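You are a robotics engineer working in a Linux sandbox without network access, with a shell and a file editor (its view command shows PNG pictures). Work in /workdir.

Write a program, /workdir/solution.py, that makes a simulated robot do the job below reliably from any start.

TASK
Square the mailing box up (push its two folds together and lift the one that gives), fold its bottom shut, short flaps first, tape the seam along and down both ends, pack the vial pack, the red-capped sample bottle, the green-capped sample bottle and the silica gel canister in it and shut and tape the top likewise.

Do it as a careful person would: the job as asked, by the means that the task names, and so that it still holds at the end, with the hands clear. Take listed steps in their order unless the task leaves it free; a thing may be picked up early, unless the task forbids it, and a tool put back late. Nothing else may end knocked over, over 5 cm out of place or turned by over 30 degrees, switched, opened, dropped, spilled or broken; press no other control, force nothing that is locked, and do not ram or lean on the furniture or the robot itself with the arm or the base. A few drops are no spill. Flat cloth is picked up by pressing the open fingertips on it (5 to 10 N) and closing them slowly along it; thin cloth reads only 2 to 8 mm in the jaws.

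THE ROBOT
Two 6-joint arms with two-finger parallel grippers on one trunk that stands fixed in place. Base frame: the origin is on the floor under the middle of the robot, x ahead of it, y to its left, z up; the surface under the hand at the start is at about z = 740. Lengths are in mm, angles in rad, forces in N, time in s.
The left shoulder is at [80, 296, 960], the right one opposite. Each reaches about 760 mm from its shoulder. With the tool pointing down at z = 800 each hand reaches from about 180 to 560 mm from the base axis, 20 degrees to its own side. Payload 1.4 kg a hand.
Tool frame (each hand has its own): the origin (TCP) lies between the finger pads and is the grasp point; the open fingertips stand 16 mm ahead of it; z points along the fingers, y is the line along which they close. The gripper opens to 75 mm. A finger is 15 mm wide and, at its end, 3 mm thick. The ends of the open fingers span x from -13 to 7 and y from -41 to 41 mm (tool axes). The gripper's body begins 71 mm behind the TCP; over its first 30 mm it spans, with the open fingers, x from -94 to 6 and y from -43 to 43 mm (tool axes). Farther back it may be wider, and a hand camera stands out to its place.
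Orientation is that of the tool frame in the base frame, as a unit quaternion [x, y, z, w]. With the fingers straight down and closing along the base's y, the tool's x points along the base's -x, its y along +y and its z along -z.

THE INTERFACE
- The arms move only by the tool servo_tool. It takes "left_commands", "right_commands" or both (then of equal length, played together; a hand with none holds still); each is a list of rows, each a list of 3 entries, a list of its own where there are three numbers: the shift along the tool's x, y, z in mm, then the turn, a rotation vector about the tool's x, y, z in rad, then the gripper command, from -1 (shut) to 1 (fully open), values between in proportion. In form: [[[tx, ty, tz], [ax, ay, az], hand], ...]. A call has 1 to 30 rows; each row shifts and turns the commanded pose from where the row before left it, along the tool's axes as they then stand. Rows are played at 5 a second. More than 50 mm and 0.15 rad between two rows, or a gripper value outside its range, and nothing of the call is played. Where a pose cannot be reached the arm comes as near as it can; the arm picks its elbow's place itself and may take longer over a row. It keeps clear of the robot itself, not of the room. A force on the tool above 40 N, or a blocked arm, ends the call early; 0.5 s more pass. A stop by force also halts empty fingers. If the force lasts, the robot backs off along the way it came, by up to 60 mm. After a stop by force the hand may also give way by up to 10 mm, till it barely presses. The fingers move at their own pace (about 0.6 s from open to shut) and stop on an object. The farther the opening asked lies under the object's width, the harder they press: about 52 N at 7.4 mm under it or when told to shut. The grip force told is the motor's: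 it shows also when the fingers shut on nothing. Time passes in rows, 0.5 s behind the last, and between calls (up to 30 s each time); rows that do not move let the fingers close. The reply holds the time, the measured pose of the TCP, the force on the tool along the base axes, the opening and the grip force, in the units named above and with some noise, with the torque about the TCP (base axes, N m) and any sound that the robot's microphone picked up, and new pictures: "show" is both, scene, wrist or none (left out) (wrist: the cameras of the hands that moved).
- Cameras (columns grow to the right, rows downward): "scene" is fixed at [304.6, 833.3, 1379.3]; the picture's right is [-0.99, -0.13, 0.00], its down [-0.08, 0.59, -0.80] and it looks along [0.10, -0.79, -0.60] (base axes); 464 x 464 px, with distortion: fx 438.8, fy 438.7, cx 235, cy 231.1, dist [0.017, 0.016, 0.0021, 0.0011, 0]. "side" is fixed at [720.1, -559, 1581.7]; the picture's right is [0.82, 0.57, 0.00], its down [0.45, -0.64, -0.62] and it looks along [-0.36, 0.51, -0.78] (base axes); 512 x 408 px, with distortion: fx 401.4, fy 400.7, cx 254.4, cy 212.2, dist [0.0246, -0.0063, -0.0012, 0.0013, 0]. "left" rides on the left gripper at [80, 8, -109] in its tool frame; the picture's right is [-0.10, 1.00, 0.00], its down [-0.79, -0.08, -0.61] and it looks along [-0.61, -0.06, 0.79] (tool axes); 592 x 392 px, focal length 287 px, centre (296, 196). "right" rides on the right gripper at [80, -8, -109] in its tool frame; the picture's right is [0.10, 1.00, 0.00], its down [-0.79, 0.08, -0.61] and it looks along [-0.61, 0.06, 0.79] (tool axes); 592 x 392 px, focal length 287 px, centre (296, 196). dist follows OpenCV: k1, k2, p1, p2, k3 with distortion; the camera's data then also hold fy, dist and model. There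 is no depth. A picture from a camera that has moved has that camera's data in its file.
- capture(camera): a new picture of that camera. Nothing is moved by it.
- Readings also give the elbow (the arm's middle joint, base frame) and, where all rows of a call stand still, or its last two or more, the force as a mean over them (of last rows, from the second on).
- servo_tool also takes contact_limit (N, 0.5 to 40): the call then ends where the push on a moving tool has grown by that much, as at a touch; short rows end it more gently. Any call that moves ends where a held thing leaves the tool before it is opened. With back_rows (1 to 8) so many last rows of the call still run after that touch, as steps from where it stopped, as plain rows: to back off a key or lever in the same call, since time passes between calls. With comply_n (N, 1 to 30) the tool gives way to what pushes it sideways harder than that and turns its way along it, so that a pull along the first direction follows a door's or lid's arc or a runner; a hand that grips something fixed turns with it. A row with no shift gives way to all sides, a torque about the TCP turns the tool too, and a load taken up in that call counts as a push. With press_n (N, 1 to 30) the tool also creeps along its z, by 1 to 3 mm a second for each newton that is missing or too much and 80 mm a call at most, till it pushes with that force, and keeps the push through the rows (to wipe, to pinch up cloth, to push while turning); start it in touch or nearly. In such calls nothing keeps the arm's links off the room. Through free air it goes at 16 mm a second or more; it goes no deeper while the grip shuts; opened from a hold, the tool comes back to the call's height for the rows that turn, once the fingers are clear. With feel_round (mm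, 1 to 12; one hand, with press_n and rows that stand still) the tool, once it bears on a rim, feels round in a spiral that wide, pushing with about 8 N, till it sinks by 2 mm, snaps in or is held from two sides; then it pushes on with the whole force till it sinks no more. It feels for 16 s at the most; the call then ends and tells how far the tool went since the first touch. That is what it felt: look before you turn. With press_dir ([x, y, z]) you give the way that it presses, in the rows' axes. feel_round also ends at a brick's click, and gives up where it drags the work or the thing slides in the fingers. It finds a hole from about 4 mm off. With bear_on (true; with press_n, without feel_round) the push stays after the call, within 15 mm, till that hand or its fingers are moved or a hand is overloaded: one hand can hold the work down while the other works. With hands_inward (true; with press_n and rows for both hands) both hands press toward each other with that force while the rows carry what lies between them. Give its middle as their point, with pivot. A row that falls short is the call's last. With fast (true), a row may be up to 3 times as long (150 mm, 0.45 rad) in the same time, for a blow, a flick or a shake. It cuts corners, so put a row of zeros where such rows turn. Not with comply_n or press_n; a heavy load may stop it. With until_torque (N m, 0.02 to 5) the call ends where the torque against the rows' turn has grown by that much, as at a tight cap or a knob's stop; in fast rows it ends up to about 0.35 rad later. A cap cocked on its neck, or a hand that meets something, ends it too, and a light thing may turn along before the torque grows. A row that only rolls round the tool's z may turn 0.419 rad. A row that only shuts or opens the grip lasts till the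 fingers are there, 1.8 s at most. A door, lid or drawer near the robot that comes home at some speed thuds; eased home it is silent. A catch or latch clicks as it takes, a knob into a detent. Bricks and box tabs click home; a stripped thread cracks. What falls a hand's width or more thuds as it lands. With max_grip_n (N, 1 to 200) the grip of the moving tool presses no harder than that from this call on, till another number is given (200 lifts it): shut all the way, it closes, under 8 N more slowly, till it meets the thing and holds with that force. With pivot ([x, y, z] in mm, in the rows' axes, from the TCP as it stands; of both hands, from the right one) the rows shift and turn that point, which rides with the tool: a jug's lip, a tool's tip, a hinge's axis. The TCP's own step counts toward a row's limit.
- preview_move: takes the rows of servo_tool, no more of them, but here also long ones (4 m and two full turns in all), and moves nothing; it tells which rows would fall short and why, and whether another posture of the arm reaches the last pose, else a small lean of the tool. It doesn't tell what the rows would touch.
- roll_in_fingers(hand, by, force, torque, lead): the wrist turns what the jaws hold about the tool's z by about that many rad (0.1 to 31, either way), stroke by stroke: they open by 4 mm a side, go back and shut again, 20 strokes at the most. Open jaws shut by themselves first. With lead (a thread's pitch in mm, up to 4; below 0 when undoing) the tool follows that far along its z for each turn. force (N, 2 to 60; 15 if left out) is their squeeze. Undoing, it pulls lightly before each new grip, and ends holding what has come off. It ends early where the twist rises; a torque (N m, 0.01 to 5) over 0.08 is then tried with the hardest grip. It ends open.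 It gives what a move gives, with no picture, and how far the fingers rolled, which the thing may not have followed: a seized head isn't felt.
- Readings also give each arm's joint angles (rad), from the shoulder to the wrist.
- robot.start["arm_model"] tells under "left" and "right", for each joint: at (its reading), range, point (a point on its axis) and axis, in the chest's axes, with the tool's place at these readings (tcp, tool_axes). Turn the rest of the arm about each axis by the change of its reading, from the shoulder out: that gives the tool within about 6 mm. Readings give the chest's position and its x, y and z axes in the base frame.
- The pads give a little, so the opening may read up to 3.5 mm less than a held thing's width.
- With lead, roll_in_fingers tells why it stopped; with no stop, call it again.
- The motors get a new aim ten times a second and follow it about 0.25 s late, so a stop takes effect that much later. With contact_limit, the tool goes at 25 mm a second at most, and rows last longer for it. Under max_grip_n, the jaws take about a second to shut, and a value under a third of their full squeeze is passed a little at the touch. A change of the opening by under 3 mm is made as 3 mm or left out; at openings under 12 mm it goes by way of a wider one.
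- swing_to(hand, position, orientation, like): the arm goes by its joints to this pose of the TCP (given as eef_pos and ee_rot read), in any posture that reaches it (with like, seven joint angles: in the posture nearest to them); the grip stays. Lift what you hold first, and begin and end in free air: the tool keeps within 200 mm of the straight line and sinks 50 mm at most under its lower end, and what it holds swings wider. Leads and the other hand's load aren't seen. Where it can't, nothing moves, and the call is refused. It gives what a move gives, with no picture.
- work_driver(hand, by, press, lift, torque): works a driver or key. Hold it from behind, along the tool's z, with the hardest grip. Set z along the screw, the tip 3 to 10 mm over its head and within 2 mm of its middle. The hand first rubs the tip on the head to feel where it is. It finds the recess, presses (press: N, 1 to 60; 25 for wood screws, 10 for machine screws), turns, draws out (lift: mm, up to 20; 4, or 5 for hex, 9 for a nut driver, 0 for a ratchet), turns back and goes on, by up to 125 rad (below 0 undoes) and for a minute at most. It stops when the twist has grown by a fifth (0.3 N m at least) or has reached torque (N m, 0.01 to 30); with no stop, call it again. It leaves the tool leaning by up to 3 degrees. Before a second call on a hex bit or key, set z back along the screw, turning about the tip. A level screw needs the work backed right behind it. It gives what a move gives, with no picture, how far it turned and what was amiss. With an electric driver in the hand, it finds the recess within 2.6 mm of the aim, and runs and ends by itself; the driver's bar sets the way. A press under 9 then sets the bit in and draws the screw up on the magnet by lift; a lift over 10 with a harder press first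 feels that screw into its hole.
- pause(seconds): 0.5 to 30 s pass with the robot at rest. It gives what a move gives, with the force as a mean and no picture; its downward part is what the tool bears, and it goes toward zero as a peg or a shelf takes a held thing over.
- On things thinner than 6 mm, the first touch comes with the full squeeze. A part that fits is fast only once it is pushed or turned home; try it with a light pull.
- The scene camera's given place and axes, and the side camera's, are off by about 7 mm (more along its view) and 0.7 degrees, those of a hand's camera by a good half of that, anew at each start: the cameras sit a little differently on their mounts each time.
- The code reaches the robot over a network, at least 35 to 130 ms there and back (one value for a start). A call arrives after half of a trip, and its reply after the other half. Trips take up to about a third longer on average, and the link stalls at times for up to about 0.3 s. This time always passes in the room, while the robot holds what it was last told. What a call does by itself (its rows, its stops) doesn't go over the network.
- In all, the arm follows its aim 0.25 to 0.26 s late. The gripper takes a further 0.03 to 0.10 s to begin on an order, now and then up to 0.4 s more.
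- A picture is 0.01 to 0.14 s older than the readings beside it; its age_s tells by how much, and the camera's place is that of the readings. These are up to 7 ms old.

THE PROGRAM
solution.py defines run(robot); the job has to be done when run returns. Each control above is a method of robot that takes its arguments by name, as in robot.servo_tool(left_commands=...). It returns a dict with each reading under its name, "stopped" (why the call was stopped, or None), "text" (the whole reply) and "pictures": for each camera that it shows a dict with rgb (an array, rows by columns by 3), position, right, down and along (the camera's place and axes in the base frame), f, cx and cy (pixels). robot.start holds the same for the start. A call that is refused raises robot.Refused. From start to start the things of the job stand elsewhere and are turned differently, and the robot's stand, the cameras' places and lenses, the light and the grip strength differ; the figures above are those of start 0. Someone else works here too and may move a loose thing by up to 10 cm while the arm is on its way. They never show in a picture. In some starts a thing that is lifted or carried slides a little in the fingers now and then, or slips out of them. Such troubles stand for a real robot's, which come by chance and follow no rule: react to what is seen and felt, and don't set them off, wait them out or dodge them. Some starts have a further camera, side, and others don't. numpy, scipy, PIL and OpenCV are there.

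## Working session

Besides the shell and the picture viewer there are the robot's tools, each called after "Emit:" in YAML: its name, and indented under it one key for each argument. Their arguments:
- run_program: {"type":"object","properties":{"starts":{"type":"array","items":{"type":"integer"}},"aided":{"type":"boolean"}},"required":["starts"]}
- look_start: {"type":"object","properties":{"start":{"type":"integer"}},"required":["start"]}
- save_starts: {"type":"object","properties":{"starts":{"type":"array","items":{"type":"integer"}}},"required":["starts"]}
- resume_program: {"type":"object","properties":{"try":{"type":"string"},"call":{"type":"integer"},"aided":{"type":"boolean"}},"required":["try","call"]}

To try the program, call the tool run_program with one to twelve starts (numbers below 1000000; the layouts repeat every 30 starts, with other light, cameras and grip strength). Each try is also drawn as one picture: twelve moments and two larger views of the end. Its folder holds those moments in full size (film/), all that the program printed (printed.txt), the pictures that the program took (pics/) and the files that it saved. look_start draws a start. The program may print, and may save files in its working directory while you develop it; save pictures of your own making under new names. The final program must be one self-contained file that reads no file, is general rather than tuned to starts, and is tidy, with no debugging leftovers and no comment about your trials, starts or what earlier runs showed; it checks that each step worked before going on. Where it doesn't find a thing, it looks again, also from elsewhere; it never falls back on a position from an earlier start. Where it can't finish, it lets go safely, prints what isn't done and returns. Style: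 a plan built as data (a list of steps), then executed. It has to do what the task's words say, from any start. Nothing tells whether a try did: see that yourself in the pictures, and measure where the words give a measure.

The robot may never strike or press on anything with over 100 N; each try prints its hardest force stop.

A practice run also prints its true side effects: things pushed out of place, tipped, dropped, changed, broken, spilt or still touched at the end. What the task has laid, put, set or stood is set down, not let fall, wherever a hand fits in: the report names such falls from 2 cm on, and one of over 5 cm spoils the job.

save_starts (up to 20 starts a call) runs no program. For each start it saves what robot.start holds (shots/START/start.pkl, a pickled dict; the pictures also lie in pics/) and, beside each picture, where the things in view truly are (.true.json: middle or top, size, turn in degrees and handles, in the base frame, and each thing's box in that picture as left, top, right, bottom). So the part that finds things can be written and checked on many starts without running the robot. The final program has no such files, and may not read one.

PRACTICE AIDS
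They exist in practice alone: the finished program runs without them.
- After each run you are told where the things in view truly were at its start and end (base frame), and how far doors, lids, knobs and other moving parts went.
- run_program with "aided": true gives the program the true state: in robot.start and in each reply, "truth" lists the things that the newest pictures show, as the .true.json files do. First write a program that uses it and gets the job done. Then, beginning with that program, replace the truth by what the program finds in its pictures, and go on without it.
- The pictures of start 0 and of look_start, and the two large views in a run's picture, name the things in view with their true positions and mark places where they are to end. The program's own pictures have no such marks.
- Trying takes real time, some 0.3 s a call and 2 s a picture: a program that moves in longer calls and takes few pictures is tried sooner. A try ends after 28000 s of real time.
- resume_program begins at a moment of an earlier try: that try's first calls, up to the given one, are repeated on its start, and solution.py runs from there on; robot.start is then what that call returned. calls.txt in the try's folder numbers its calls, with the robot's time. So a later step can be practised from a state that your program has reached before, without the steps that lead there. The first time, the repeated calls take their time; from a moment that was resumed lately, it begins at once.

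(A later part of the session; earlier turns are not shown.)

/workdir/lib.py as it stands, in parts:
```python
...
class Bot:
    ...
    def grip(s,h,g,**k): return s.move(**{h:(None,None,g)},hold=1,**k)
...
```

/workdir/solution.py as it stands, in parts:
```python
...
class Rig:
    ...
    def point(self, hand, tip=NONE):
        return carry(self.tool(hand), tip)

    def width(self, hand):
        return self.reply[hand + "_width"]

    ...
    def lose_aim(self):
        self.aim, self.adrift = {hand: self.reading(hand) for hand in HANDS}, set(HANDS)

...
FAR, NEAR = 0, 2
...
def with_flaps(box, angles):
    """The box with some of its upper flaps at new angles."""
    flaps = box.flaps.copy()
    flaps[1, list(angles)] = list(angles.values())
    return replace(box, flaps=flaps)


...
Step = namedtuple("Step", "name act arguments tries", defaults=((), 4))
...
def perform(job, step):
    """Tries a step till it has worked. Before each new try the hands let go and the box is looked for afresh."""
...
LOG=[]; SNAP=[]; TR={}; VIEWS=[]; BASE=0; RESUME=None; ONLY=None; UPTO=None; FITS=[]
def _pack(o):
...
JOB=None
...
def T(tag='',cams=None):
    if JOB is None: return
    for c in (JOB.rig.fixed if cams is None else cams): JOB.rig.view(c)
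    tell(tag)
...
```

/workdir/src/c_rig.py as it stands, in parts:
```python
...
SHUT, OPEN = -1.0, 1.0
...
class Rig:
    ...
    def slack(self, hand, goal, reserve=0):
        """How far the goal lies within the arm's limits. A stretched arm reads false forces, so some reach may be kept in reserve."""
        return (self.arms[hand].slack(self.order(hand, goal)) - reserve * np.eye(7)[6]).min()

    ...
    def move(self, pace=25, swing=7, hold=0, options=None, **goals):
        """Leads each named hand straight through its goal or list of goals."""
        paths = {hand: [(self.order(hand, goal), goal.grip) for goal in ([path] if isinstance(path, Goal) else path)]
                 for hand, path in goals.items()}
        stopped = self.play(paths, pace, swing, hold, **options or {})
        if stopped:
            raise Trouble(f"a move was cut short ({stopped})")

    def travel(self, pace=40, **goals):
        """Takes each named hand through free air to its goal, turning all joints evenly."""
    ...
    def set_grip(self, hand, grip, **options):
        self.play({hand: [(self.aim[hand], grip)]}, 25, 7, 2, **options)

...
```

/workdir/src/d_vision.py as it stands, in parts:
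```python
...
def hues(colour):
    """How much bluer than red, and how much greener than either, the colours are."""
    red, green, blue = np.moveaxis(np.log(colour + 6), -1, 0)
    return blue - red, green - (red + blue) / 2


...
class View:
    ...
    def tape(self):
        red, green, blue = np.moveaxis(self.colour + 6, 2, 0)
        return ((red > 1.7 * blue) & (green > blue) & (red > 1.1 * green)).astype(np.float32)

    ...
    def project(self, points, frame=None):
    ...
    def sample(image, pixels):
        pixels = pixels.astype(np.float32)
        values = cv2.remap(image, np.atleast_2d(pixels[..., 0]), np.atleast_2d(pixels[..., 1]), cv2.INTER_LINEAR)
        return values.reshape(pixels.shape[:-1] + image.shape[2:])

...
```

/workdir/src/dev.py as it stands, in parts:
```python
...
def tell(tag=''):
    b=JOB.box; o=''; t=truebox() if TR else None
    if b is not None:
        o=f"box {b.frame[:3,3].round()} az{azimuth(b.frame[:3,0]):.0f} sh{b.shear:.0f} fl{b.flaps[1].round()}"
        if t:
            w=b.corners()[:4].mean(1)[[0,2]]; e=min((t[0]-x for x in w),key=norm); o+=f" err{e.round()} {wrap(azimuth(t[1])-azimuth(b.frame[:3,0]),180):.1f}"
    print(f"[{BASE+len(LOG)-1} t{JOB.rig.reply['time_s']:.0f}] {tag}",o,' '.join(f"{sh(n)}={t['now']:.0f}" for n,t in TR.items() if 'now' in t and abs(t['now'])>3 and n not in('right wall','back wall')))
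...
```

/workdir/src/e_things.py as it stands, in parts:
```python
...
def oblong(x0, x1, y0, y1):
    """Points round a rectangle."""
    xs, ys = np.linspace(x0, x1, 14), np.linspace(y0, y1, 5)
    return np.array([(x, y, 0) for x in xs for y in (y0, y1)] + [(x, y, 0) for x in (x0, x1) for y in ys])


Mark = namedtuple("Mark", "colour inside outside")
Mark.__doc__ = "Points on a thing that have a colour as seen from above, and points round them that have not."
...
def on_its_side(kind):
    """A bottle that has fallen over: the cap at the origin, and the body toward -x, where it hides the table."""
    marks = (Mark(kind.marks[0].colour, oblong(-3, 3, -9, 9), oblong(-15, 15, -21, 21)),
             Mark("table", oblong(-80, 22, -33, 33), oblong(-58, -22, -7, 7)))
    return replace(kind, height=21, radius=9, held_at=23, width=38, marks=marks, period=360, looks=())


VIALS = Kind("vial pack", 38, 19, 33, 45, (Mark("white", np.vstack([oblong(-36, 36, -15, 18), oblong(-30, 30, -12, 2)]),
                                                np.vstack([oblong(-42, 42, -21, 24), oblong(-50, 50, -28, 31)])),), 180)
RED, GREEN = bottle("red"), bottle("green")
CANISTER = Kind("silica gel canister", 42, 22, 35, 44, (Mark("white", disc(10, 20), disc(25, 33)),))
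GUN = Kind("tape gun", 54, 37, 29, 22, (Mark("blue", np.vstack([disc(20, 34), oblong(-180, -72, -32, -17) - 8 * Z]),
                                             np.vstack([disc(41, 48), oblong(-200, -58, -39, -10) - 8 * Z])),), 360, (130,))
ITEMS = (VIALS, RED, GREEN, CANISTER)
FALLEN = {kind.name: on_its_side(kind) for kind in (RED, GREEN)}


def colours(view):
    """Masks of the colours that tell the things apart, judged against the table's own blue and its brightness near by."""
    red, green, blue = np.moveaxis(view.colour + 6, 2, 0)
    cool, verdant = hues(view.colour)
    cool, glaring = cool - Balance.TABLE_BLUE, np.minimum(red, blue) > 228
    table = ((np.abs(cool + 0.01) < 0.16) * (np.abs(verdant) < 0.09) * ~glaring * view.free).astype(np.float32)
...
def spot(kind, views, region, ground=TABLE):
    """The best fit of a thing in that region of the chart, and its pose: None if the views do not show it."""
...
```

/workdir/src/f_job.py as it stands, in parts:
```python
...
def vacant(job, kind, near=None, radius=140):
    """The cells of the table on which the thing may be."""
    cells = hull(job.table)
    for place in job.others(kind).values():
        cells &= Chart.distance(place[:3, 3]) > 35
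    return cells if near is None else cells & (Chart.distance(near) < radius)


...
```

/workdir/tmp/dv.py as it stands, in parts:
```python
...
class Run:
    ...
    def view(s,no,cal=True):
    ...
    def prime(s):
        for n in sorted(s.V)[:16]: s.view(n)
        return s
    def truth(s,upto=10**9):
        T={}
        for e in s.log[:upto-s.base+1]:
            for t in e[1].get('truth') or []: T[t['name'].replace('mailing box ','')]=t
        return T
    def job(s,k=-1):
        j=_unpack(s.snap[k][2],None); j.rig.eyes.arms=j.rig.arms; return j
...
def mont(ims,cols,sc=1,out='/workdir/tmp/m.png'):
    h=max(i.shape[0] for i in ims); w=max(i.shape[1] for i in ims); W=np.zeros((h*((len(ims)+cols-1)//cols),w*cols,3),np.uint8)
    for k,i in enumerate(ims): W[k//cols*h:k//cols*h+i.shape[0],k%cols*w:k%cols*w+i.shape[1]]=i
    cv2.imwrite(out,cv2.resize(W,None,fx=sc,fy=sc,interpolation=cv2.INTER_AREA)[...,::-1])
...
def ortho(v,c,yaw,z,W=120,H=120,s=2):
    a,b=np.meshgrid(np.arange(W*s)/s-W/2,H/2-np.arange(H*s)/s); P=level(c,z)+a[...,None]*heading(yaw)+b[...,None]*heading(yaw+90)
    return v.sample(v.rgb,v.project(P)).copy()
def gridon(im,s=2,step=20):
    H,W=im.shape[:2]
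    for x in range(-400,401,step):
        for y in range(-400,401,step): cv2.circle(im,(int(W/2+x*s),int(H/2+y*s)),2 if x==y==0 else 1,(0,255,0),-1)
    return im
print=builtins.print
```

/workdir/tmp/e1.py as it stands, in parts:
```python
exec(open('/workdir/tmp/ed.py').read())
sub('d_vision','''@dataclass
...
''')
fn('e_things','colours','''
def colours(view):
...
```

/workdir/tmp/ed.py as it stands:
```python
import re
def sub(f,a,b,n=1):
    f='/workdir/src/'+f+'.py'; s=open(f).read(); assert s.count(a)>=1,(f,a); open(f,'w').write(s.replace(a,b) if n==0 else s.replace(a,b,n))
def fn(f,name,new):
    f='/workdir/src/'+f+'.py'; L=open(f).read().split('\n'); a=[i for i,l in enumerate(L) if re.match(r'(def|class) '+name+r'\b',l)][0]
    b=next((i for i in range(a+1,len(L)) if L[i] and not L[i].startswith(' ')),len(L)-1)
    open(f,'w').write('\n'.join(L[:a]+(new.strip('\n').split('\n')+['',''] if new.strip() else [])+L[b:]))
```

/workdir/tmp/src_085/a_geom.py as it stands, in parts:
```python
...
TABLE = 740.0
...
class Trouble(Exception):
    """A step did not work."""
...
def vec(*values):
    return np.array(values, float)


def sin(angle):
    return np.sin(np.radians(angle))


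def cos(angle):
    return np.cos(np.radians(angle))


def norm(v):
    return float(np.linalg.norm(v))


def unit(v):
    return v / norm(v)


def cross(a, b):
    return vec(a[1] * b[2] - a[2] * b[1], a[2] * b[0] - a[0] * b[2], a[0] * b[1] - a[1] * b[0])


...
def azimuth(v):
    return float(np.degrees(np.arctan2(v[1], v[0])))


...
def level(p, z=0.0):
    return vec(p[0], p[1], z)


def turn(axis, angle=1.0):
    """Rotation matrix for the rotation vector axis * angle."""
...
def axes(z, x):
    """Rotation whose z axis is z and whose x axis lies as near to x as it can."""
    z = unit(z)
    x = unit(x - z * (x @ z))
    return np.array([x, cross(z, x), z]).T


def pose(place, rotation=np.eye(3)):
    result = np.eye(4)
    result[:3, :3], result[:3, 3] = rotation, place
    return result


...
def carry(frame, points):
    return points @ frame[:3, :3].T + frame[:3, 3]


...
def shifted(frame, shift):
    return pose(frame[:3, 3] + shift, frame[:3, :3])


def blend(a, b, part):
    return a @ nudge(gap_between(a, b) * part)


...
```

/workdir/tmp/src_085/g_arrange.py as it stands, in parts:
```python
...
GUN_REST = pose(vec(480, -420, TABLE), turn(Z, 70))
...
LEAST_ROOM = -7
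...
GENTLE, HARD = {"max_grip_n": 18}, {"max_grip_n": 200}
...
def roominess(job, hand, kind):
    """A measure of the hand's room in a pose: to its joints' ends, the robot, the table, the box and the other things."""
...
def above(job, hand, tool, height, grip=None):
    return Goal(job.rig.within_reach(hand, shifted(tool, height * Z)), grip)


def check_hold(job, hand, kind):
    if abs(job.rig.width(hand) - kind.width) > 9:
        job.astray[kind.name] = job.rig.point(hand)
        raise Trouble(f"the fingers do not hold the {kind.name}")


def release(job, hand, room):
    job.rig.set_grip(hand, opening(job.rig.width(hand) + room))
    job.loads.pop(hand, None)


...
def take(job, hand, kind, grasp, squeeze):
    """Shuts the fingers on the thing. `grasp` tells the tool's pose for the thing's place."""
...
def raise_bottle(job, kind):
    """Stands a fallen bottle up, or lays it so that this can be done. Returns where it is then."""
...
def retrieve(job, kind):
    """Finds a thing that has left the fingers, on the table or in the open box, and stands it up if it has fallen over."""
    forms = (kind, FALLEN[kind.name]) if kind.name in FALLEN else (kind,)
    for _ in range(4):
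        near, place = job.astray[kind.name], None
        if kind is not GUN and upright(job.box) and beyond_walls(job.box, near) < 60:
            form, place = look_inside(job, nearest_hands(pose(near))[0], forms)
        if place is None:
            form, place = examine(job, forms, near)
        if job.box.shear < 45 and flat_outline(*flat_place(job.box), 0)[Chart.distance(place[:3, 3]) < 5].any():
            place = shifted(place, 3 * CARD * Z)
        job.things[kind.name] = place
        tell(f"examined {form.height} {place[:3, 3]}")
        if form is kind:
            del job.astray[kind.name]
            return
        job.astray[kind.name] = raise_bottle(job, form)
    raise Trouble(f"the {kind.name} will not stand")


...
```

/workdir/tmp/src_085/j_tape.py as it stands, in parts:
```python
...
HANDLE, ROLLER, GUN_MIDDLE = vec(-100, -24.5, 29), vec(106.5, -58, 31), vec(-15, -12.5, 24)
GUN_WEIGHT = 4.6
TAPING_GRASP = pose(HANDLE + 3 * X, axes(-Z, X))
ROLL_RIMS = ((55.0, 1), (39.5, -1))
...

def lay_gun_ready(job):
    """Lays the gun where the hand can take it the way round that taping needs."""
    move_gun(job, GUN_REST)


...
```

View /workdir/tmp/m.png

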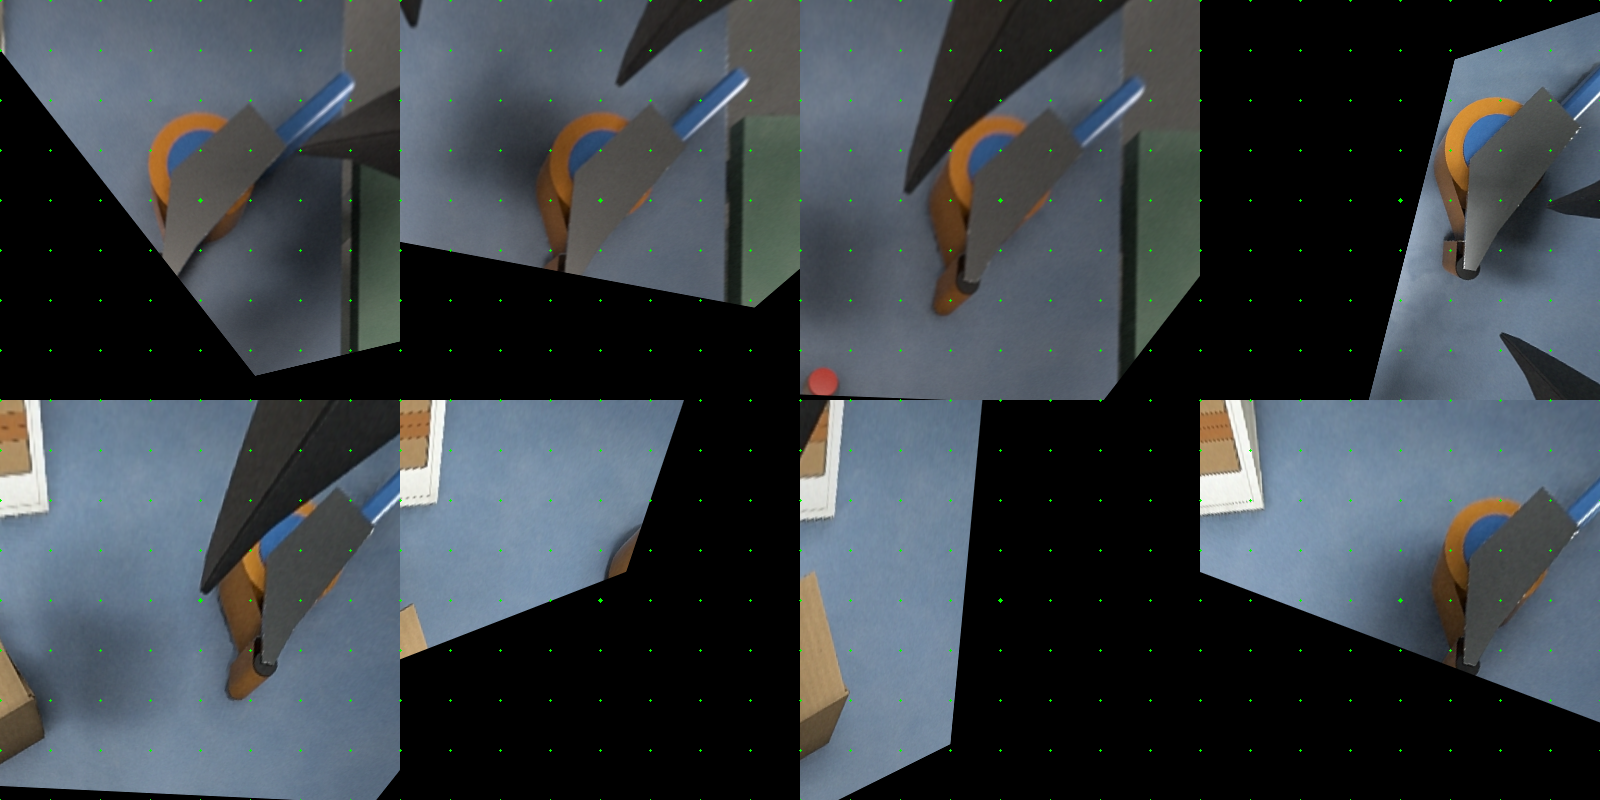

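```bash
cd /workdir; cat > tmp/b.py <<'E'
exec(open('/workdir/tmp/dv.py').read())
ims=[]
for r,ns in (('85:125',[228,232]),('77:17',[622])):
    R=Run(r).prime(); t=R.truth(ns[-1])['blue tape gun']; c=vec(*t['centre'])+turn(Z,t['yaw'])@vec(35,-7.5,0)
    for n in ns:
        v=R.view(n); im=gridon(ortho(v,c,t['yaw'],TABLE+57,380,200,2),2,20); ims.append(im)
        M=colours(v); v.rgb=(np.dstack([v.tape(),M['table']*.4+M['white']*.6,M['blue']])*255).astype(np.uint8); ims.append(gridon(ortho(v,c,t['yaw'],TABLE+57,380,200,2),2,20))
        p=v.project(carry(pose(level(c,TABLE+57),turn(Z,t['yaw'])),np.array([[-50,20,0],[20,20,0],[60,40,0.]]))); col=v.sample(v.colour,p); print(col,np.round(hues(col),2).tolist())
mont(ims,2,1)
E
python3 tmp/b.py
```

```text
[[76.3 75.  70.4]
 [87.  85.  80.8]
 [96.1 93.4 88.6]] [[-0.07000000029802322, -0.07000000029802322, -0.07999999821186066], [0.019999999552965164, 0.009999999776482582, 0.009999999776482582]]
[[67.3 66.6 62.5]
 [72.2 70.8 67.4]
 [76.7 74.8 70.6]] [[-0.07000000029802322, -0.05999999865889549, -0.07999999821186066], [0.019999999552965164, 0.009999999776482582, 0.009999999776482582]]
[[ 81.3  79.5  74.6]
 [ 75.3  73.1  69.3]
 [101.6  98.4  93.9]] [[-0.07999999821186066, -0.07999999821186066, -0.07000000029802322], [0.019999999552965164, 0.009999999776482582, 0.009999999776482582]]
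```

View /workdir/tmp/m.png

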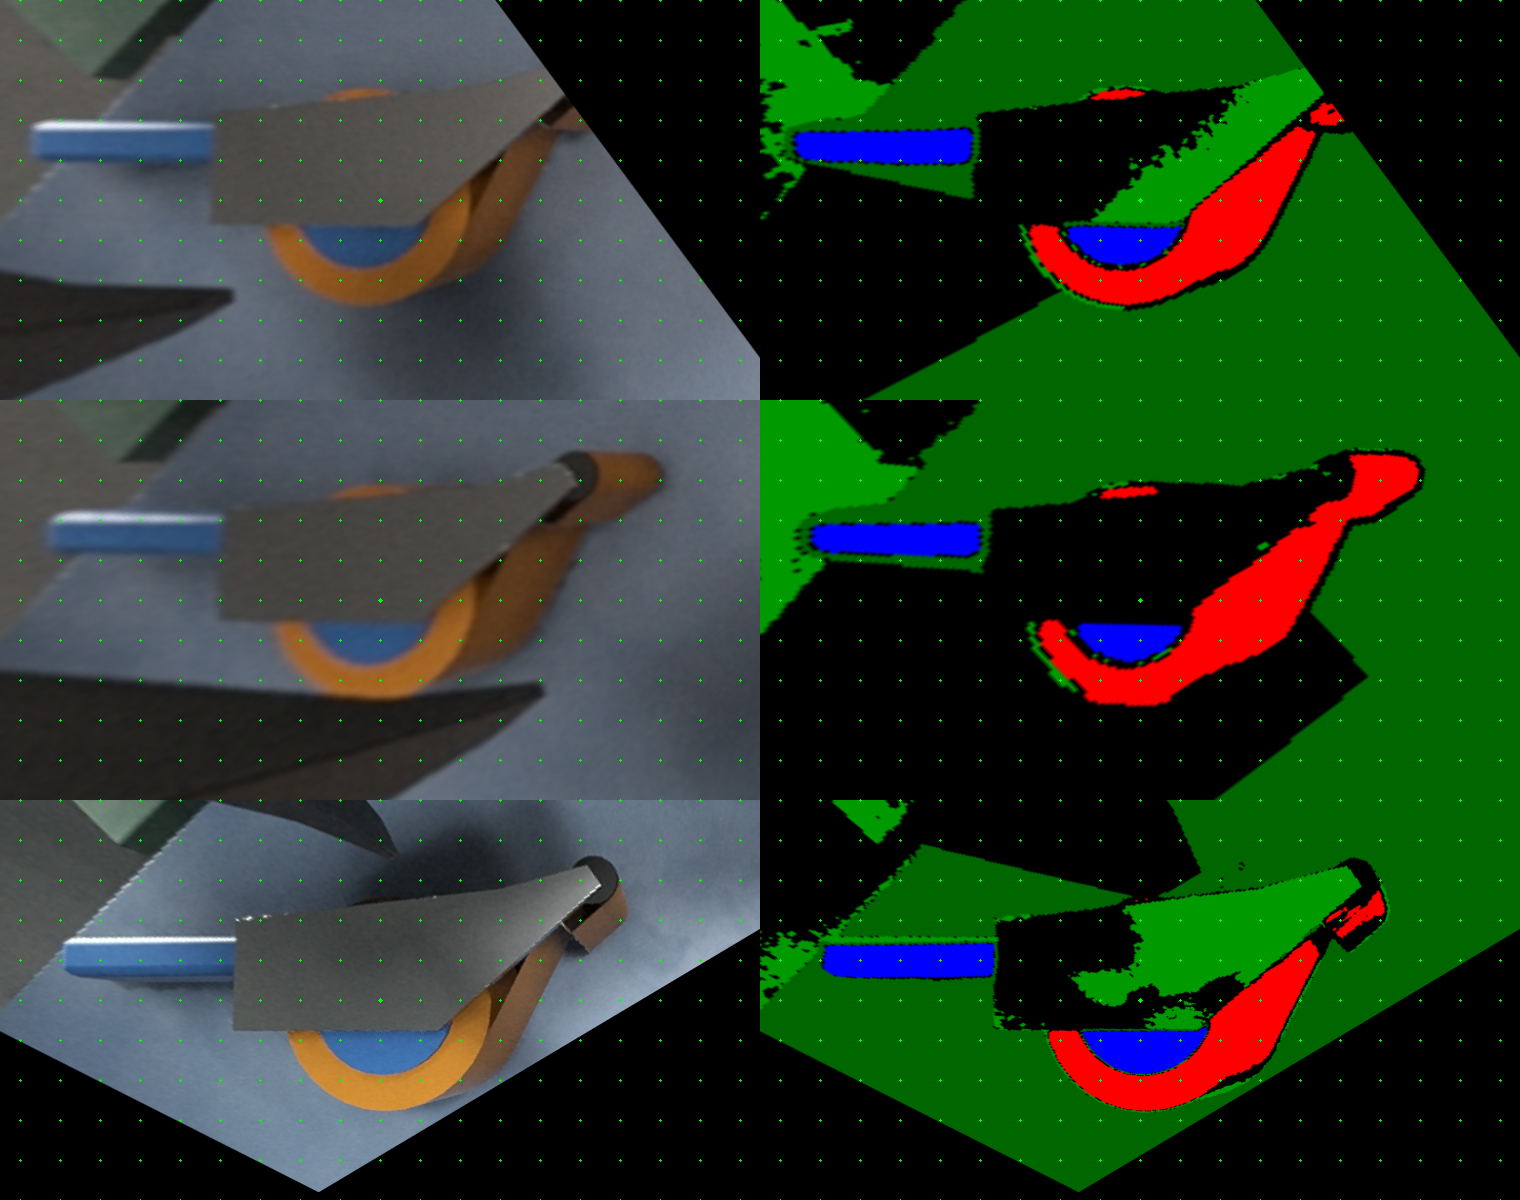

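```bash
cd /workdir; cat exp/r59.py; python3 - <<'E'
exec(open('/workdir/tmp/ed.py').read())
sub('e_things','''ITEMS = (VIALS, RED, GREEN, CANISTER)
FALLEN = {kind.name: on_its_side(kind) for kind in (RED, GREEN)}
''','''ITEMS = (VIALS, RED, GREEN, CANISTER)

# The overturned gun shows its grey plate, and beside it, at the origin, a piece of the roll's blue core.
GUN_PLATE = np.array([(-75, 11, 0), (-75, 66, 0), (50, 80, 0), (101, 92, 0), (108, 84, 0), (33, 11, 0)], float)
OVERTURNED = replace(GUN, height=57, radius=11, marks=(
    Mark("blue", np.vstack([oblong(-14, 14, -5, 7), oblong(-160, -90, 45, 56) - 17 * Z]), oblong(-42, 42, -20, 18)),
    Mark("grey", border(GUN_PLATE, -4), border(GUN_PLATE, 5))))
FALLEN = {RED.name: on_its_side(RED), GREEN.name: on_its_side(GREEN), GUN.name: OVERTURNED}
''')
sub('e_things','''Mark = namedtuple''','''def border(corners, offset):
    """Points round a polygon, that far outside it. Its corners run clockwise."""
    return np.vstack([np.linspace(a, b, int(norm(b - a) / 8) + 2)[1:-1] + offset * unit(cross(Z, b - a))
                      for a, b in zip(corners, np.roll(corners, -1, 0))])


Mark = namedtuple''')
sub('e_things','''             "blue":''','''             "grey": (np.abs(cool + 0.29) < 0.13) & (np.abs(verdant) < 0.07),
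             "blue":''')
sub('g_arrange','''        job.astray[kind.name] = raise_bottle(job, form)
    raise Trouble(f"the {kind.name} will not stand")''','''        job.astray[kind.name] = turn_gun_over(job) if kind is GUN else raise_bottle(job, form)
    raise Trouble(f"the {kind.name} will not come right way up")''')
sub('g_arrange','''and stands it up if it has fallen over."""''','''and rights it if it has fallen over."""''')
sub('j_tape','''def lay_gun_ready(job):''','''def turn_gun_over(job):
    """Lets the overturned gun hang by one end from a light grip, then lays it down on its other side. Returns where it is then."""
    rig, room = job.rig, roominess(job, "right", OVERTURNED)

    def holding(gun, end, lean, side=-1):
        body = unit(level(gun[:3, :3] @ (GUN_MIDDLE - end)))
        return pose(carry(gun, end), axes(body * sin(lean) - Z * cos(lean), side * body))

    lying = job.things[GUN.name] @ GUN_ON_ITS_BACK
    end, lean = max(((end, lean) for end in GUN_ENDS for lean in (45, 35, 25)), key=lambda way: min(room(holding(lying, *way)), 3))
    if room(holding(lying, end, lean)) < LEAST_ROOM:
        raise Trouble("there is no way to turn the gun over")
    tool = take(job, "right", OVERTURNED, lambda place: holding(place @ GUN_ON_ITS_BACK, end, lean), GENTLE)
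    hanging = pose(tool[:3, 3], holding(lying, end, 75)[:3, :3])
    rig.move(pace=12, right=[above(job, "right", blend(tool, hanging, part), 340 * part) for part in (0.1, 0.25, 0.5, 0.75, 1)])
    rig.set_grip("right", SHUT, **HARD)
    check_hold(job, "right", OVERTURNED)
    tell("hanging")
    tool = holding(shifted(GUN_REST, -25 * X), end, 0, 1)
    arc = [above(job, "right", tool @ pose(GUN_LENGTH * (1 - sin(slant)) * X), GUN_LENGTH * cos(slant)) for slant in (25, 45, 60, 75, 90)]
    rig.travel(pace=20, right=arc[0])
    tell("swung")
    rig.move(pace=10, right=arc[1:3])
    tell("touch")
    rig.move(pace=8, hold=1, options=GENTLE, right=arc[3:])
    tell("flat")
    release(job, "right", 38)
    rig.move(pace=20, right=[above(job, "right", tool, 50), above(job, "right", tool, 150)])
    return GUN_REST[:3, 3]


def lay_gun_ready(job):''')
sub('j_tape','''GUN_WEIGHT = 4.6
''','''GUN_WEIGHT, GUN_LENGTH = 4.6, 297
GUN_ENDS, GUN_ON_ITS_BACK = (level(ROLLER, 22), vec(-160, -24.5, 26)), pose(vec(0, 26, 58), turn(X, 180))
''')
E
cat > tmp/b.py <<'E'
exec(open('/workdir/tmp/dv.py').read())
for r,ns in (('85:125',[226,228,230]),('85:125',[232]),('77:17',[622,624,630]),('77:17',[622]),('85:125',[117]),('85:125',[201]),('85:125',[28,29,5])):
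    R=Run(r).prime(); j=R.job(-2); t=R.truth(ns[-1])['blue tape gun']; vs=[R.view(n) for n in ns if n in R.V] or [R.view(ns[0]+1)]; reg=vacant(j,GUN,vec(553,-427,0),240)
    for k in (GUN,OVERTURNED):
        f,p=spot(k,vs,reg); g=p if p is None or k is GUN else p@GUN_ON_ITS_BACK
        print(r,ns,k.height,round(f,2),None if p is None else (carry(g,vec(-35,-7.5,29))-t['centre'],round(azimuth(g[:3,0])-t['yaw'])))
R=Run('85:125').prime(); j=R.job(-2); j.things[GUN.name]=spot(OVERTURNED,[R.view(n) for n in (226,228,230)],vacant(j,GUN,vec(553,-427,0),240))[1]
room=roominess(j,'right',OVERTURNED)
def holding(gun, end, lean, side=-1):
    body = unit(level(gun[:3, :3] @ (GUN_MIDDLE - end)))
    return pose(carry(gun, end), axes(body * sin(lean) - Z * cos(lean), side * body))
lying=j.things[GUN.name]@GUN_ON_ITS_BACK
for end in GUN_ENDS:
    print([round(room(holding(lying,end,l))) for l in (45,35,25)],holding(lying,end,45)[:3,3])
    tool = holding(shifted(GUN_REST, -25 * X), end, 0, 1)
    for slant in (25,45,60,75,90):
        g=above(j,'right',tool@pose(297*(1-sin(slant))*X),297*cos(slant)); print('  ',g.tool[:3,3],g.tool[:3,2].round(2).tolist(),j.rig.slack('right',g).round(),round(room(g.tool)))
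end=GUN_ENDS[0]; tool=holding(lying,end,45); hanging = pose(tool[:3, 3], holding(lying, end, 75)[:3, :3])
for part in (0.1, 0.25, 0.5, 0.75, 1):
    g=above(j, "right", blend(tool, hanging, part), 340 * part); print(g.tool[:3,3],g.tool[:3,2].round(2).tolist(),j.rig.slack('right',g).round(),round(room(g.tool)))
E
python3 tmp/b.py
```

```text
BASE=54
def recover(job):
    rig=job.rig; rig.reply=rig.robot.start; rig.lose_aim(); rig.grip['right']=SHUT
    job.loads['right']=(RED, rig.tool('right'))
    first=[True]
    def act(job):
        if first: first.pop(); raise Trouble('slipped')
        make_room(job,RED)
    perform(job,Step('red',act,(),4)); T('end')
85:125 [226, 228, 230] 54 0.5 None
85:125 [226, 228, 230] 57 0.92 (array([ 4.8, -8.7,  2. ]), 0)
85:125 [232] 54 0.5 None
85:125 [232] 57 0.5 None
77:17 [622, 624, 630] 54 0.5 None
77:17 [622, 624, 630] 57 0.89 (array([0.8, 0.1, 2. ]), 0)
77:17 [622] 54 0.5 None
77:17 [622] 57 0.95 (array([0.8, 0. , 2. ]), 1)
85:125 [117] 54 0.65 (array([ 9.4, -1.7,  0. ]), -3)
85:125 [117] 57 0.5 None
85:125 [201] 54 0.5 None
85:125 [201] 57 0.5 None
85:125 [28, 29, 5] 54 0.85 (array([15.2,  0.1,  0. ]), 0)
85:125 [28, 29, 5] 57 0.5 None
[25, 25, 25] [ 449.5 -495.4  776. ]
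   [ 434.5 -470.1 1031.2] [0.16, -0.07, -0.98] 6.0 18
   [ 489.4 -405.9  972. ] [0.1, -0.03, -0.99] 8.0 25
   [ 520.1 -370.   910.5] [0.0, 0.0, -1.0] 5.0 16
   [ 539.4 -347.5  838.9] [0.0, 0.0, -1.0] 16.0 25
   [ 545.9 -339.8  762. ] [0.0, 0.0, -1.0] 28.0 4
[-899, -793, -680] [ 655.5 -667.8  772. ]
   [ 468.5 -413.3 1035.2] [0.17, -0.05, -0.98] 5.0 16
   [ 446.2 -494.8  976. ] [0.06, -0.03, -1.0] 8.0 23
   [ 433.8 -540.3  914.5] [0.0, 0.0, -1.0] 12.0 25
   [ 426.  -569.   842.9] [0.0, 0.0, -1.0] 25.0 25
   [ 423.3 -578.7  766. ] [0.0, 0.0, -1.0] 37.0 25
[ 449.5 -495.4  810. ] [0.66, -0.33, -0.67] 43.0 25
[ 449.5 -495.4  861. ] [0.71, -0.35, -0.61] 42.0 25
[ 449.5 -495.4  946. ] [0.77, -0.39, -0.5] 44.0 25
[ 449.5 -495.4 1031. ] [0.83, -0.41, -0.38] 50.0 25
[ 449.5 -495.4 1116. ] [0.86, -0.43, -0.26] 59.0 25
```

```bash
cd /workdir; cat > exp/r125.py <<'E'

BASE=215
def recover(job):
    rig=job.rig; rig.reply=rig.robot.start; rig.lose_aim(); rig.grip['right']=SHUT
    job.loads['right']=(GUN, rig.tool('right'))
    first=[True]
    def act(job):
        if first: first.pop(); job.shapes += [with_flaps(job.box, {FAR: far, NEAR: near}) for far in (50, 90) for near in (50, 90)]; job.box=with_flaps(job.box,{FAR:90,NEAR:90}); raise Trouble('slipped')
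        SNAP.append((BASE+len(LOG)-1,'bottom: tape the seam',_pack(job),dict(TR))); tell('recovered')
        lay_gun_ready(job)
    perform(job,Step('gun',act,(),3)); T('end')
_tell=tell
def tell(tag=''):
    t=TR.get('blue tape gun',{}); builtins.print(BASE+len(LOG)-1,tag,t.get('centre'),t.get('yaw'),t.get('tilt'),t.get('handles'),JOB.rig.point('right').round(),JOB.rig.width('right'))
    if tag in('hanging','swung','touch','flat'): JOB.rig.view('scene'); JOB.rig.view('right')
E
./bd run=85:125 "from=bottom: tape" x=exp/r125.py only=recover; grep -n "^BASE" solution.py; python3 - <<'E'
s=open('/workdir/solution.py').read(); import re
s=re.sub(r'BASE=19\d\n','BASE=215\n',s); open('/workdir/solution.py','w').write(s)
E
grep -n "^BASE" solution.py
```

```text
resume 085_start125 198 bottom: tape the seam | 198 421.4 s capture
2278:BASE=215
2296:BASE=198
2278:BASE=215
2296:BASE=215
```

Emit:
resume_program:
  try: "085_start125"
  call: 215
  aided: true

```text
start 125: the program ran to its end; ended at 535 s after 44 calls; force stops 0; side effects: post gun is still touched; picture: runs/086_start125/film.png
truly, at the start (base frame, mm): mailing box middle [410.0, 5.0, 742.0], turned -90.0 degrees; vial pack middle [299.0, 258.0, 759.0], turned 142.0 degrees; mailing box inside top [365.0, 5.0, 828.0], turned -90.0 degrees; red-capped sample bottle middle [260.0, -325.0, 775.0], turned 106.0 degrees; green-capped sample bottle middle [569.0, 166.0, 775.0], turned 134.0 degrees; silica gel canister middle [525.0, 257.0, 761.0], turned -102.0 degrees; mailing box back bottom flap middle [316.0, -165.0, 752.0], turned to 0.0 degrees (shut 90.0, open 0.0); mailing box front bottom flap middle [316.0, 5.0, 742.0], turned to 0.0 degrees (shut 90.0, open 0.0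); mailing box left bottom flap middle [320.0, 40.0, 749.0], turned to 0.0 degrees (shut 90.0, open 0.0); mailing box right bottom flap middle [320.0, -200.0, 745.0], turned to -0.0 degrees (shut 90.0, open 0.0); mailing box back wall middle [410.0, -165.0, 752.0], turned to 178.0 degrees (shut 90.0, open 0.0); mailing box left wall middle [410.0, 40.0, 749.0], turned to 2.0 degrees (shut 90.0, open 0.0); mailing box right wall middle [410.0, -200.0, 745.0], turned to 2.0 degrees (shut 90.0, open 0.0); mailing box left top flap middle [500.0, 40.0, 749.0], turned to 0.0 degrees (shut 90.0, open 0.0); mailing box back top flap middle [504.0, -165.0, 752.0], turned to 0.0 degrees (shut 90.0, open 0.0); mailing box front top flap middle [504.0, 5.0, 742.0], turned to 0.0 degrees (shut 90.0, open 0.0)
truly, at the end (base frame, mm): mailing box middle [345.0, -136.0, 876.0], turned -51.0 degrees; vial pack middle [406.0, 324.0, 759.0], turned -176.0 degrees; mailing box inside top [412.0, -81.0, 921.0], turned -51.0 degrees; red-capped sample bottle middle [342.0, -347.0, 775.0], turned 133.0 degrees; green-capped sample bottle middle [414.0, 451.0, 775.0], turned 171.0 degrees; silica gel canister middle [507.0, 399.0, 761.0], turned 5.0 degrees; blue tape gun middle [565.0, -571.0, 768.0], turned 124.0 degrees; mailing box right top flap middle [491.0, -179.0, 787.0], turned to -0.0 degrees (shut 90.0, open 0.0); mailing box left wall middle [338.0, 11.0, 876.0], turned to 87.7 degrees (shut 90.0, open 0.0); mailing box left bottom flap middle [364.0, -23.0, 920.0], turned to 94.6 degrees (shut 90.0, open 0.0); mailing box right wall middle [491.0, -179.0, 876.0], turned to 87.7 degrees (shut 90.0, open 0.0); mailing box back bottom flap middle [458.0, -53.0, 954.0], turned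 to 51.5 degrees (shut 90.0, open 0.0); mailing box front top flap middle [345.0, -135.0, 783.0], turned to 0.5 degrees (shut 90.0, open 0.0); mailing box right bottom flap middle [465.0, -144.0, 922.0], turned to 92.0 degrees (shut 90.0, open 0.0); mailing box front bottom flap middle [371.0, -114.0, 954.0], turned to 51.7 degrees (shut 90.0, open 0.0); mailing box left top flap middle [339.0, 11.0, 787.0], turned to 1.1 degrees (shut 90.0, open 0.0)
truly, parts that move: mailing box back bottom flap turns from 90 (shut) to 0 (open) degrees: 0 at the start, -15.5 to 90.1 on the way, 51.5 at the end; mailing box front bottom flap turns from 90 (shut) to 0 (open) degrees: 0 at the start, -1.5 to 90.4 on the way, 51.7 at the end; mailing box left bottom flap turns from 90 (shut) to 0 (open) degrees: 0 at the start, 0 to 155.5 on the way, 94.6 at the end; mailing box right bottom flap turns from 90 (shut) to 0 (open) degrees: -0 at the start, -0 to 151.5 on the way, 92 at the end; mailing box back wall turns from 90 (shut) to 0 (open) degrees: 178 at the start, 45 to 178 on the way, 92.3 at the end; mailing box left wall turns from 90 (shut) to 0 (open) degrees: 2 at the start, 2 to 135 on the way, 87.7 at the end; mailing box right wall turns from 90 (shut) to 0 (open) degrees: 2 at the start, 2 to 135 on the way, 87.7 at the end; mailing box left top flap turns from 90 (shut) to 0 (open) degrees: 0 at the start, 0 to 2.1 on the way, 1.1 at the end
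  !stop 215 stopped in row 5 (right hand): the held thing left the tool; the commanded pose is now the measured one
gun: slipped
230 examined 57 [ 583.1 -516.2  740. ] [578.0, -556.0, 767.0] 133.0 176 [[630.0, -636.0, 761.0]] [ 528. -280. 1004.] 75.0
233 look 130 0.81 [-3.9 -1.8 -1.7] [578.0, -556.0, 767.0] 133.0 176 [[630.0, -636.0, 761.0]] [ 450. -494.  909.] 75.0
gun: the fingers do not hold the tape gun
250 examined 57 [ 579.  -523.5  740. ] [571.0, -564.0, 767.0] 129.0 176 [[616.0, -648.0, 761.0]] [ 474. -353. 1000.] 75.0
253 look 130 0.80 [-5.4 -1.  -1.6] [571.0, -564.0, 767.0] 129.0 176 [[616.0, -648.0, 761.0]] [ 447. -492.  910.] 75.0
gun: the fingers do not hold the tape gun
259 end [565.0, -571.0, 768.0] 124.0 177 [[603.0, -658.0, 764.0]] [ 455. -490.  776.] 31.5
real 106 s 12 pics
```

```bash
cd /workdir; ./lg 86 232 241 r gun | cut -c1-60,130-250; cat > tmp/b.py <<'E'
exec(open('/workdir/tmp/dv.py').read())
R=Run('86'); print([(n,R.V[n][1]) for n in R.V])
ims=[R.view(233).rgb]+[R.view(n).rgb for n in sorted(R.V)[-2:]]
ims=[cv2.resize(ims[0][40:300,130:520],None,fx=2,fy=2),cv2.resize(ims[-1][250:464,200:464],None,fx=2.5,fy=2.5),cv2.resize(ims[-2][250:464,200:464],None,fx=2.5,fy=2.5)]
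mont(ims,3,1)
E
python3 tmp/b.py
```

```text
232 serv R[ 460 -499 897] F[ 3 -2 0] w75 [345, -136, 876.0] , 176)] 
234 serv R[ 465 -500 804] F[ 0 -1 1] w52 [345, -136, 876.0] , 176)] 
235 serv R[ 464 -498 800] F[-0 -0 1] w52 [345, -136, 876.0] , 176)] 
236 serv R[ 464 -498 764] F[ 1 -0 1] w52 [345, -136, 876.0] , 176)] 
237 serv R[ 465 -496 764] F[-0 1 1] w32 [345, -136, 876.0] - 177)] 
238 paus R[ 466 -496 764] F[-1 0 0] w32 [345, -136, 876.0] - 177)] 
239 serv R[ 465 -495 763] F[-0 0 0] w51 [345, -136, 876.0] - 176)] 
240 serv R[ 438 -480 1025] F[-2 1 -2] w51 [345, -136, 876.0]9, 176)] 
241 serv R[ 437 -480 1026] F[-1 0 -1] w51 [345, -136, 876.0]9, 176)] 
[(224, 'right'), (226, 'right'), (228, 'right'), (230, 'right'), (233, 'right'), (244, 'left'), (246, 'right'), (248, 'right'), (250, 'right'), (253, 'right'), (258, 'scene'), (259, 'side')]
```

View /workdir/tmp/m.png

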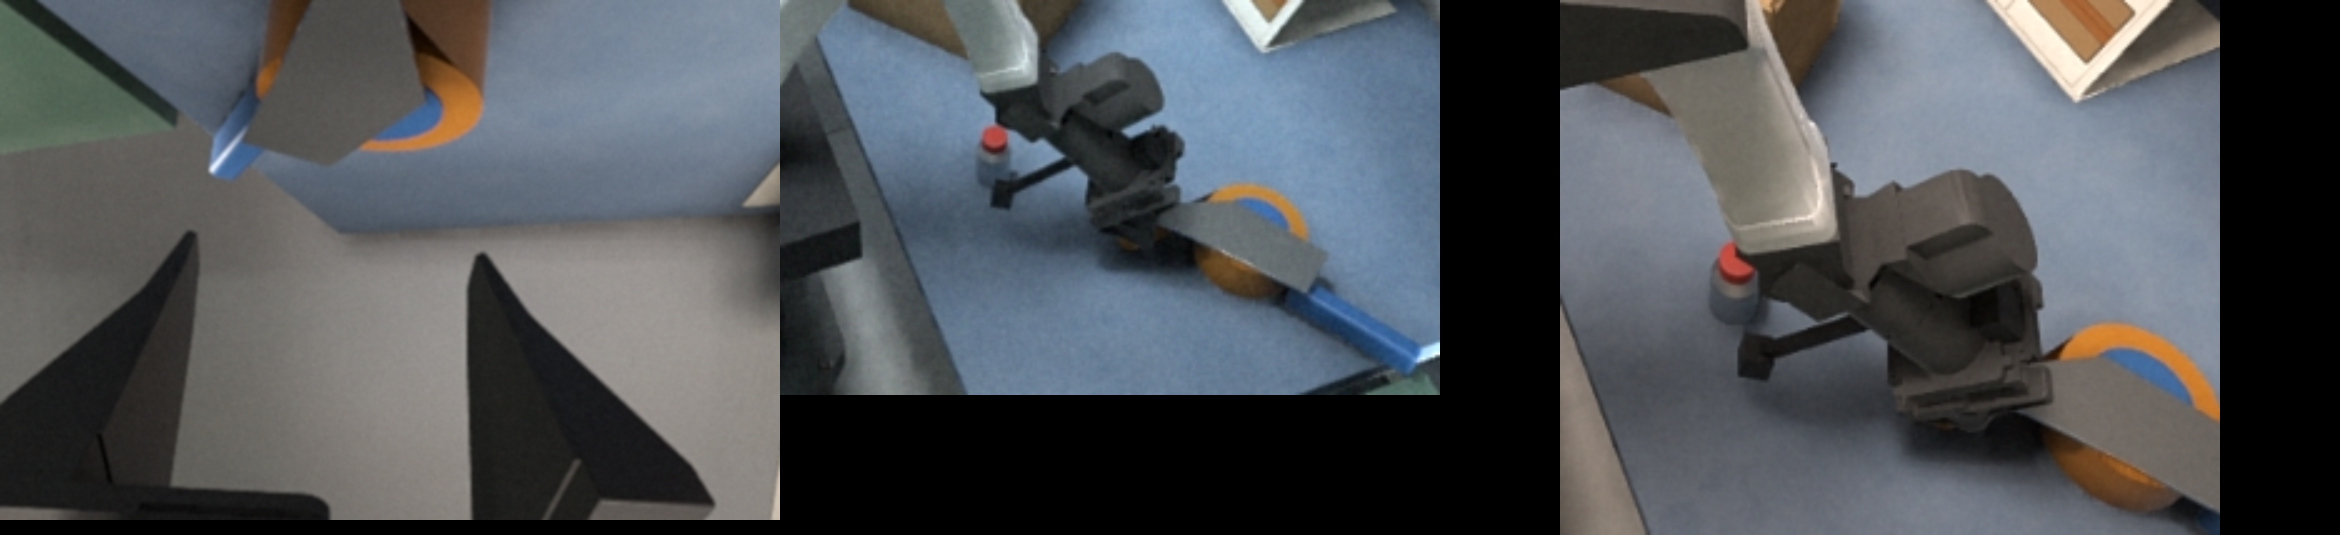

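```bash
cd /workdir; python3 - <<'E'
exec(open('/workdir/tmp/ed.py').read())
sub('e_things','OVERTURNED = replace(GUN, height=57, radius=11, marks=(','OVERTURNED = replace(GUN, height=57, radius=11, width=27, marks=(')
sub('j_tape','(level(ROLLER, 22), vec','(vec(110, -59, 24), vec')
sub('j_tape','for lean in (45, 35, 25))','for lean in (35, 45, 25))')
E
cat > tmp/mk125 <<'E'
cd /workdir; ./bd run=85:125 "from=bottom: tape" x=exp/r125.py only=recover; sed -i 's/^BASE=198/BASE=215/' solution.py
E
sed -i "s/Step('gun',act,(),3)/Step('gun',act,(),2)/" exp/r125.py; sh tmp/mk125
```

```text
resume 085_start125 198 bottom: tape the seam | 198 421.4 s capture
```

Emit:
resume_program:
  try: "085_start125"
  call: 215
  aided: true

```text
start 125: the program ran to its end; ended at 464 s after 4 calls; force stops 0; side effects: post carton back bottom is still touched; post carton front bottom is still touched; post gun is still touched; picture: runs/087_start125/film.png
truly, at the start (base frame, mm): mailing box middle [410.0, 5.0, 742.0], turned -90.0 degrees; vial pack middle [299.0, 258.0, 759.0], turned 142.0 degrees; mailing box inside top [365.0, 5.0, 828.0], turned -90.0 degrees; red-capped sample bottle middle [260.0, -325.0, 775.0], turned 106.0 degrees; green-capped sample bottle middle [569.0, 166.0, 775.0], turned 134.0 degrees; silica gel canister middle [525.0, 257.0, 761.0], turned -102.0 degrees; mailing box back bottom flap middle [316.0, -165.0, 752.0], turned to 0.0 degrees (shut 90.0, open 0.0); mailing box front bottom flap middle [316.0, 5.0, 742.0], turned to 0.0 degrees (shut 90.0, open 0.0); mailing box left bottom flap middle [320.0, 40.0, 749.0], turned to 0.0 degrees (shut 90.0, open 0.0); mailing box right bottom flap middle [320.0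, -200.0, 745.0], turned to -0.0 degrees (shut 90.0, open 0.0); mailing box back wall middle [410.0, -165.0, 752.0], turned to 178.0 degrees (shut 90.0, open 0.0); mailing box left wall middle [410.0, 40.0, 749.0], turned to 2.0 degrees (shut 90.0, open 0.0); mailing box right wall middle [410.0, -200.0, 745.0], turned to 2.0 degrees (shut 90.0, open 0.0); mailing box left top flap middle [500.0, 40.0, 749.0], turned to 0.0 degrees (shut 90.0, open 0.0); mailing box back top flap middle [504.0, -165.0, 752.0], turned to 0.0 degrees (shut 90.0, open 0.0); mailing box front top flap middle [504.0, 5.0, 742.0], turned to 0.0 degrees (shut 90.0, open 0.0)
truly, at the end (base frame, mm): mailing box middle [327.0, -119.0, 876.0], turned -51.0 degrees; vial pack middle [406.0, 324.0, 759.0], turned -176.0 degrees; mailing box inside top [394.0, -64.0, 921.0], turned -51.0 degrees; red-capped sample bottle middle [342.0, -347.0, 775.0], turned 133.0 degrees; green-capped sample bottle middle [414.0, 451.0, 775.0], turned 171.0 degrees; silica gel canister middle [507.0, 399.0, 761.0], turned 5.0 degrees; mailing box left bottom flap middle [345.0, -6.0, 920.0], turned to 94.6 degrees (shut 90.0, open 0.0); mailing box front bottom flap middle [354.0, -97.0, 953.0], turned to 53.3 degrees (shut 90.0, open 0.0); mailing box back bottom flap middle [439.0, -36.0, 953.0], turned to 53.1 degrees (shut 90.0, open 0.0); blue tape gun middle [621.0, -337.0, 1047.0], turned 127.0 degrees; mailing box right bottom flap middle [447.0, -126.0, 922.0], turned to 92.0 degrees (shut 90.0, open 0.0); mailing box back wall middle [465.0, -14.0, 876.0], turned to 92.3 degrees (shut 90.0, open 0.0); mailing box right wall middle [473.0, -160.0, 876.0], turned to 87.7 degrees (shut 90.0, open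 0.0); mailing box front top flap middle [327.0, -118.0, 783.0], turned to 0.6 degrees (shut 90.0, open 0.0); mailing box right top flap middle [473.0, -161.0, 787.0], turned to -0.0 degrees (shut 90.0, open 0.0); packing leaflet middle [809.0, -80.0, 873.0], turned -90.0 degrees
truly, parts that move: mailing box back bottom flap turns from 90 (shut) to 0 (open) degrees: 0 at the start, 0 to 90.2 on the way, 53.1 at the end; mailing box front bottom flap turns from 90 (shut) to 0 (open) degrees: 0 at the start, 0 to 90.4 on the way, 53.3 at the end; mailing box left bottom flap turns from 90 (shut) to 0 (open) degrees: 0 at the start, 0 to 94.6 on the way, 94.6 at the end; mailing box right bottom flap turns from 90 (shut) to 0 (open) degrees: -0 at the start, -0 to 92 on the way, 92 at the end; mailing box back wall turns from 90 (shut) to 0 (open) degrees: 178 at the start, 92.3 to 178 on the way, 92.3 at the end; mailing box left wall turns from 90 (shut) to 0 (open) degrees: 2 at the start, 2 to 2 on the way, 2 at the end; mailing box right wall turns from 90 (shut) to 0 (open) degrees: 2 at the start, 2 to 87.7 on the way, 87.7 at the end; mailing box left top flap turns from 90 (shut) to 0 (open) degrees: 0 at the start, 0 to 0 on the way, 0 at the end
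gun: slipped
Traceback (most recent call last):
  File "solution.py", line 2267, in run
    if ONLY: globals()[ONLY](JOB)
             ~~~~~~~~~~~~~~~^^^^^
  File "solution.py", line 2287, in recover
    perform(job,Step('gun',act,(),2)); T('end')
    ~~~~~~~^^^^^^^^^^^^^^
real 17 s 0 pics
```

```bash
cd /workdir; sed -i "s/^BASE=215/BASE=222/; s/; rig.grip\['right'\]=SHUT//; s/    job.loads\['right'\]=(GUN, rig.tool('right'))/    job.astray[GUN.name]=vec(553,-427,1118)/" exp/r125.py; sed -i 's/215/222/' tmp/mk125; sh tmp/mk125; head -8 exp/r125.py
```

```text
resume 085_start125 198 bottom: tape the seam | 198 421.4 s capture

BASE=222
def recover(job):
    rig=job.rig; rig.reply=rig.robot.start; rig.lose_aim()
    job.astray[GUN.name]=vec(553,-427,1118)
    first=[True]
    def act(job):
        if first: first.pop(); job.shapes += [with_flaps(job.box, {FAR: far, NEAR: near}) for far in (50, 90) for near in (50, 90)]; job.box=with_flaps(job.box,{FAR:90,NEAR:90}); raise Trouble('slipped')
```

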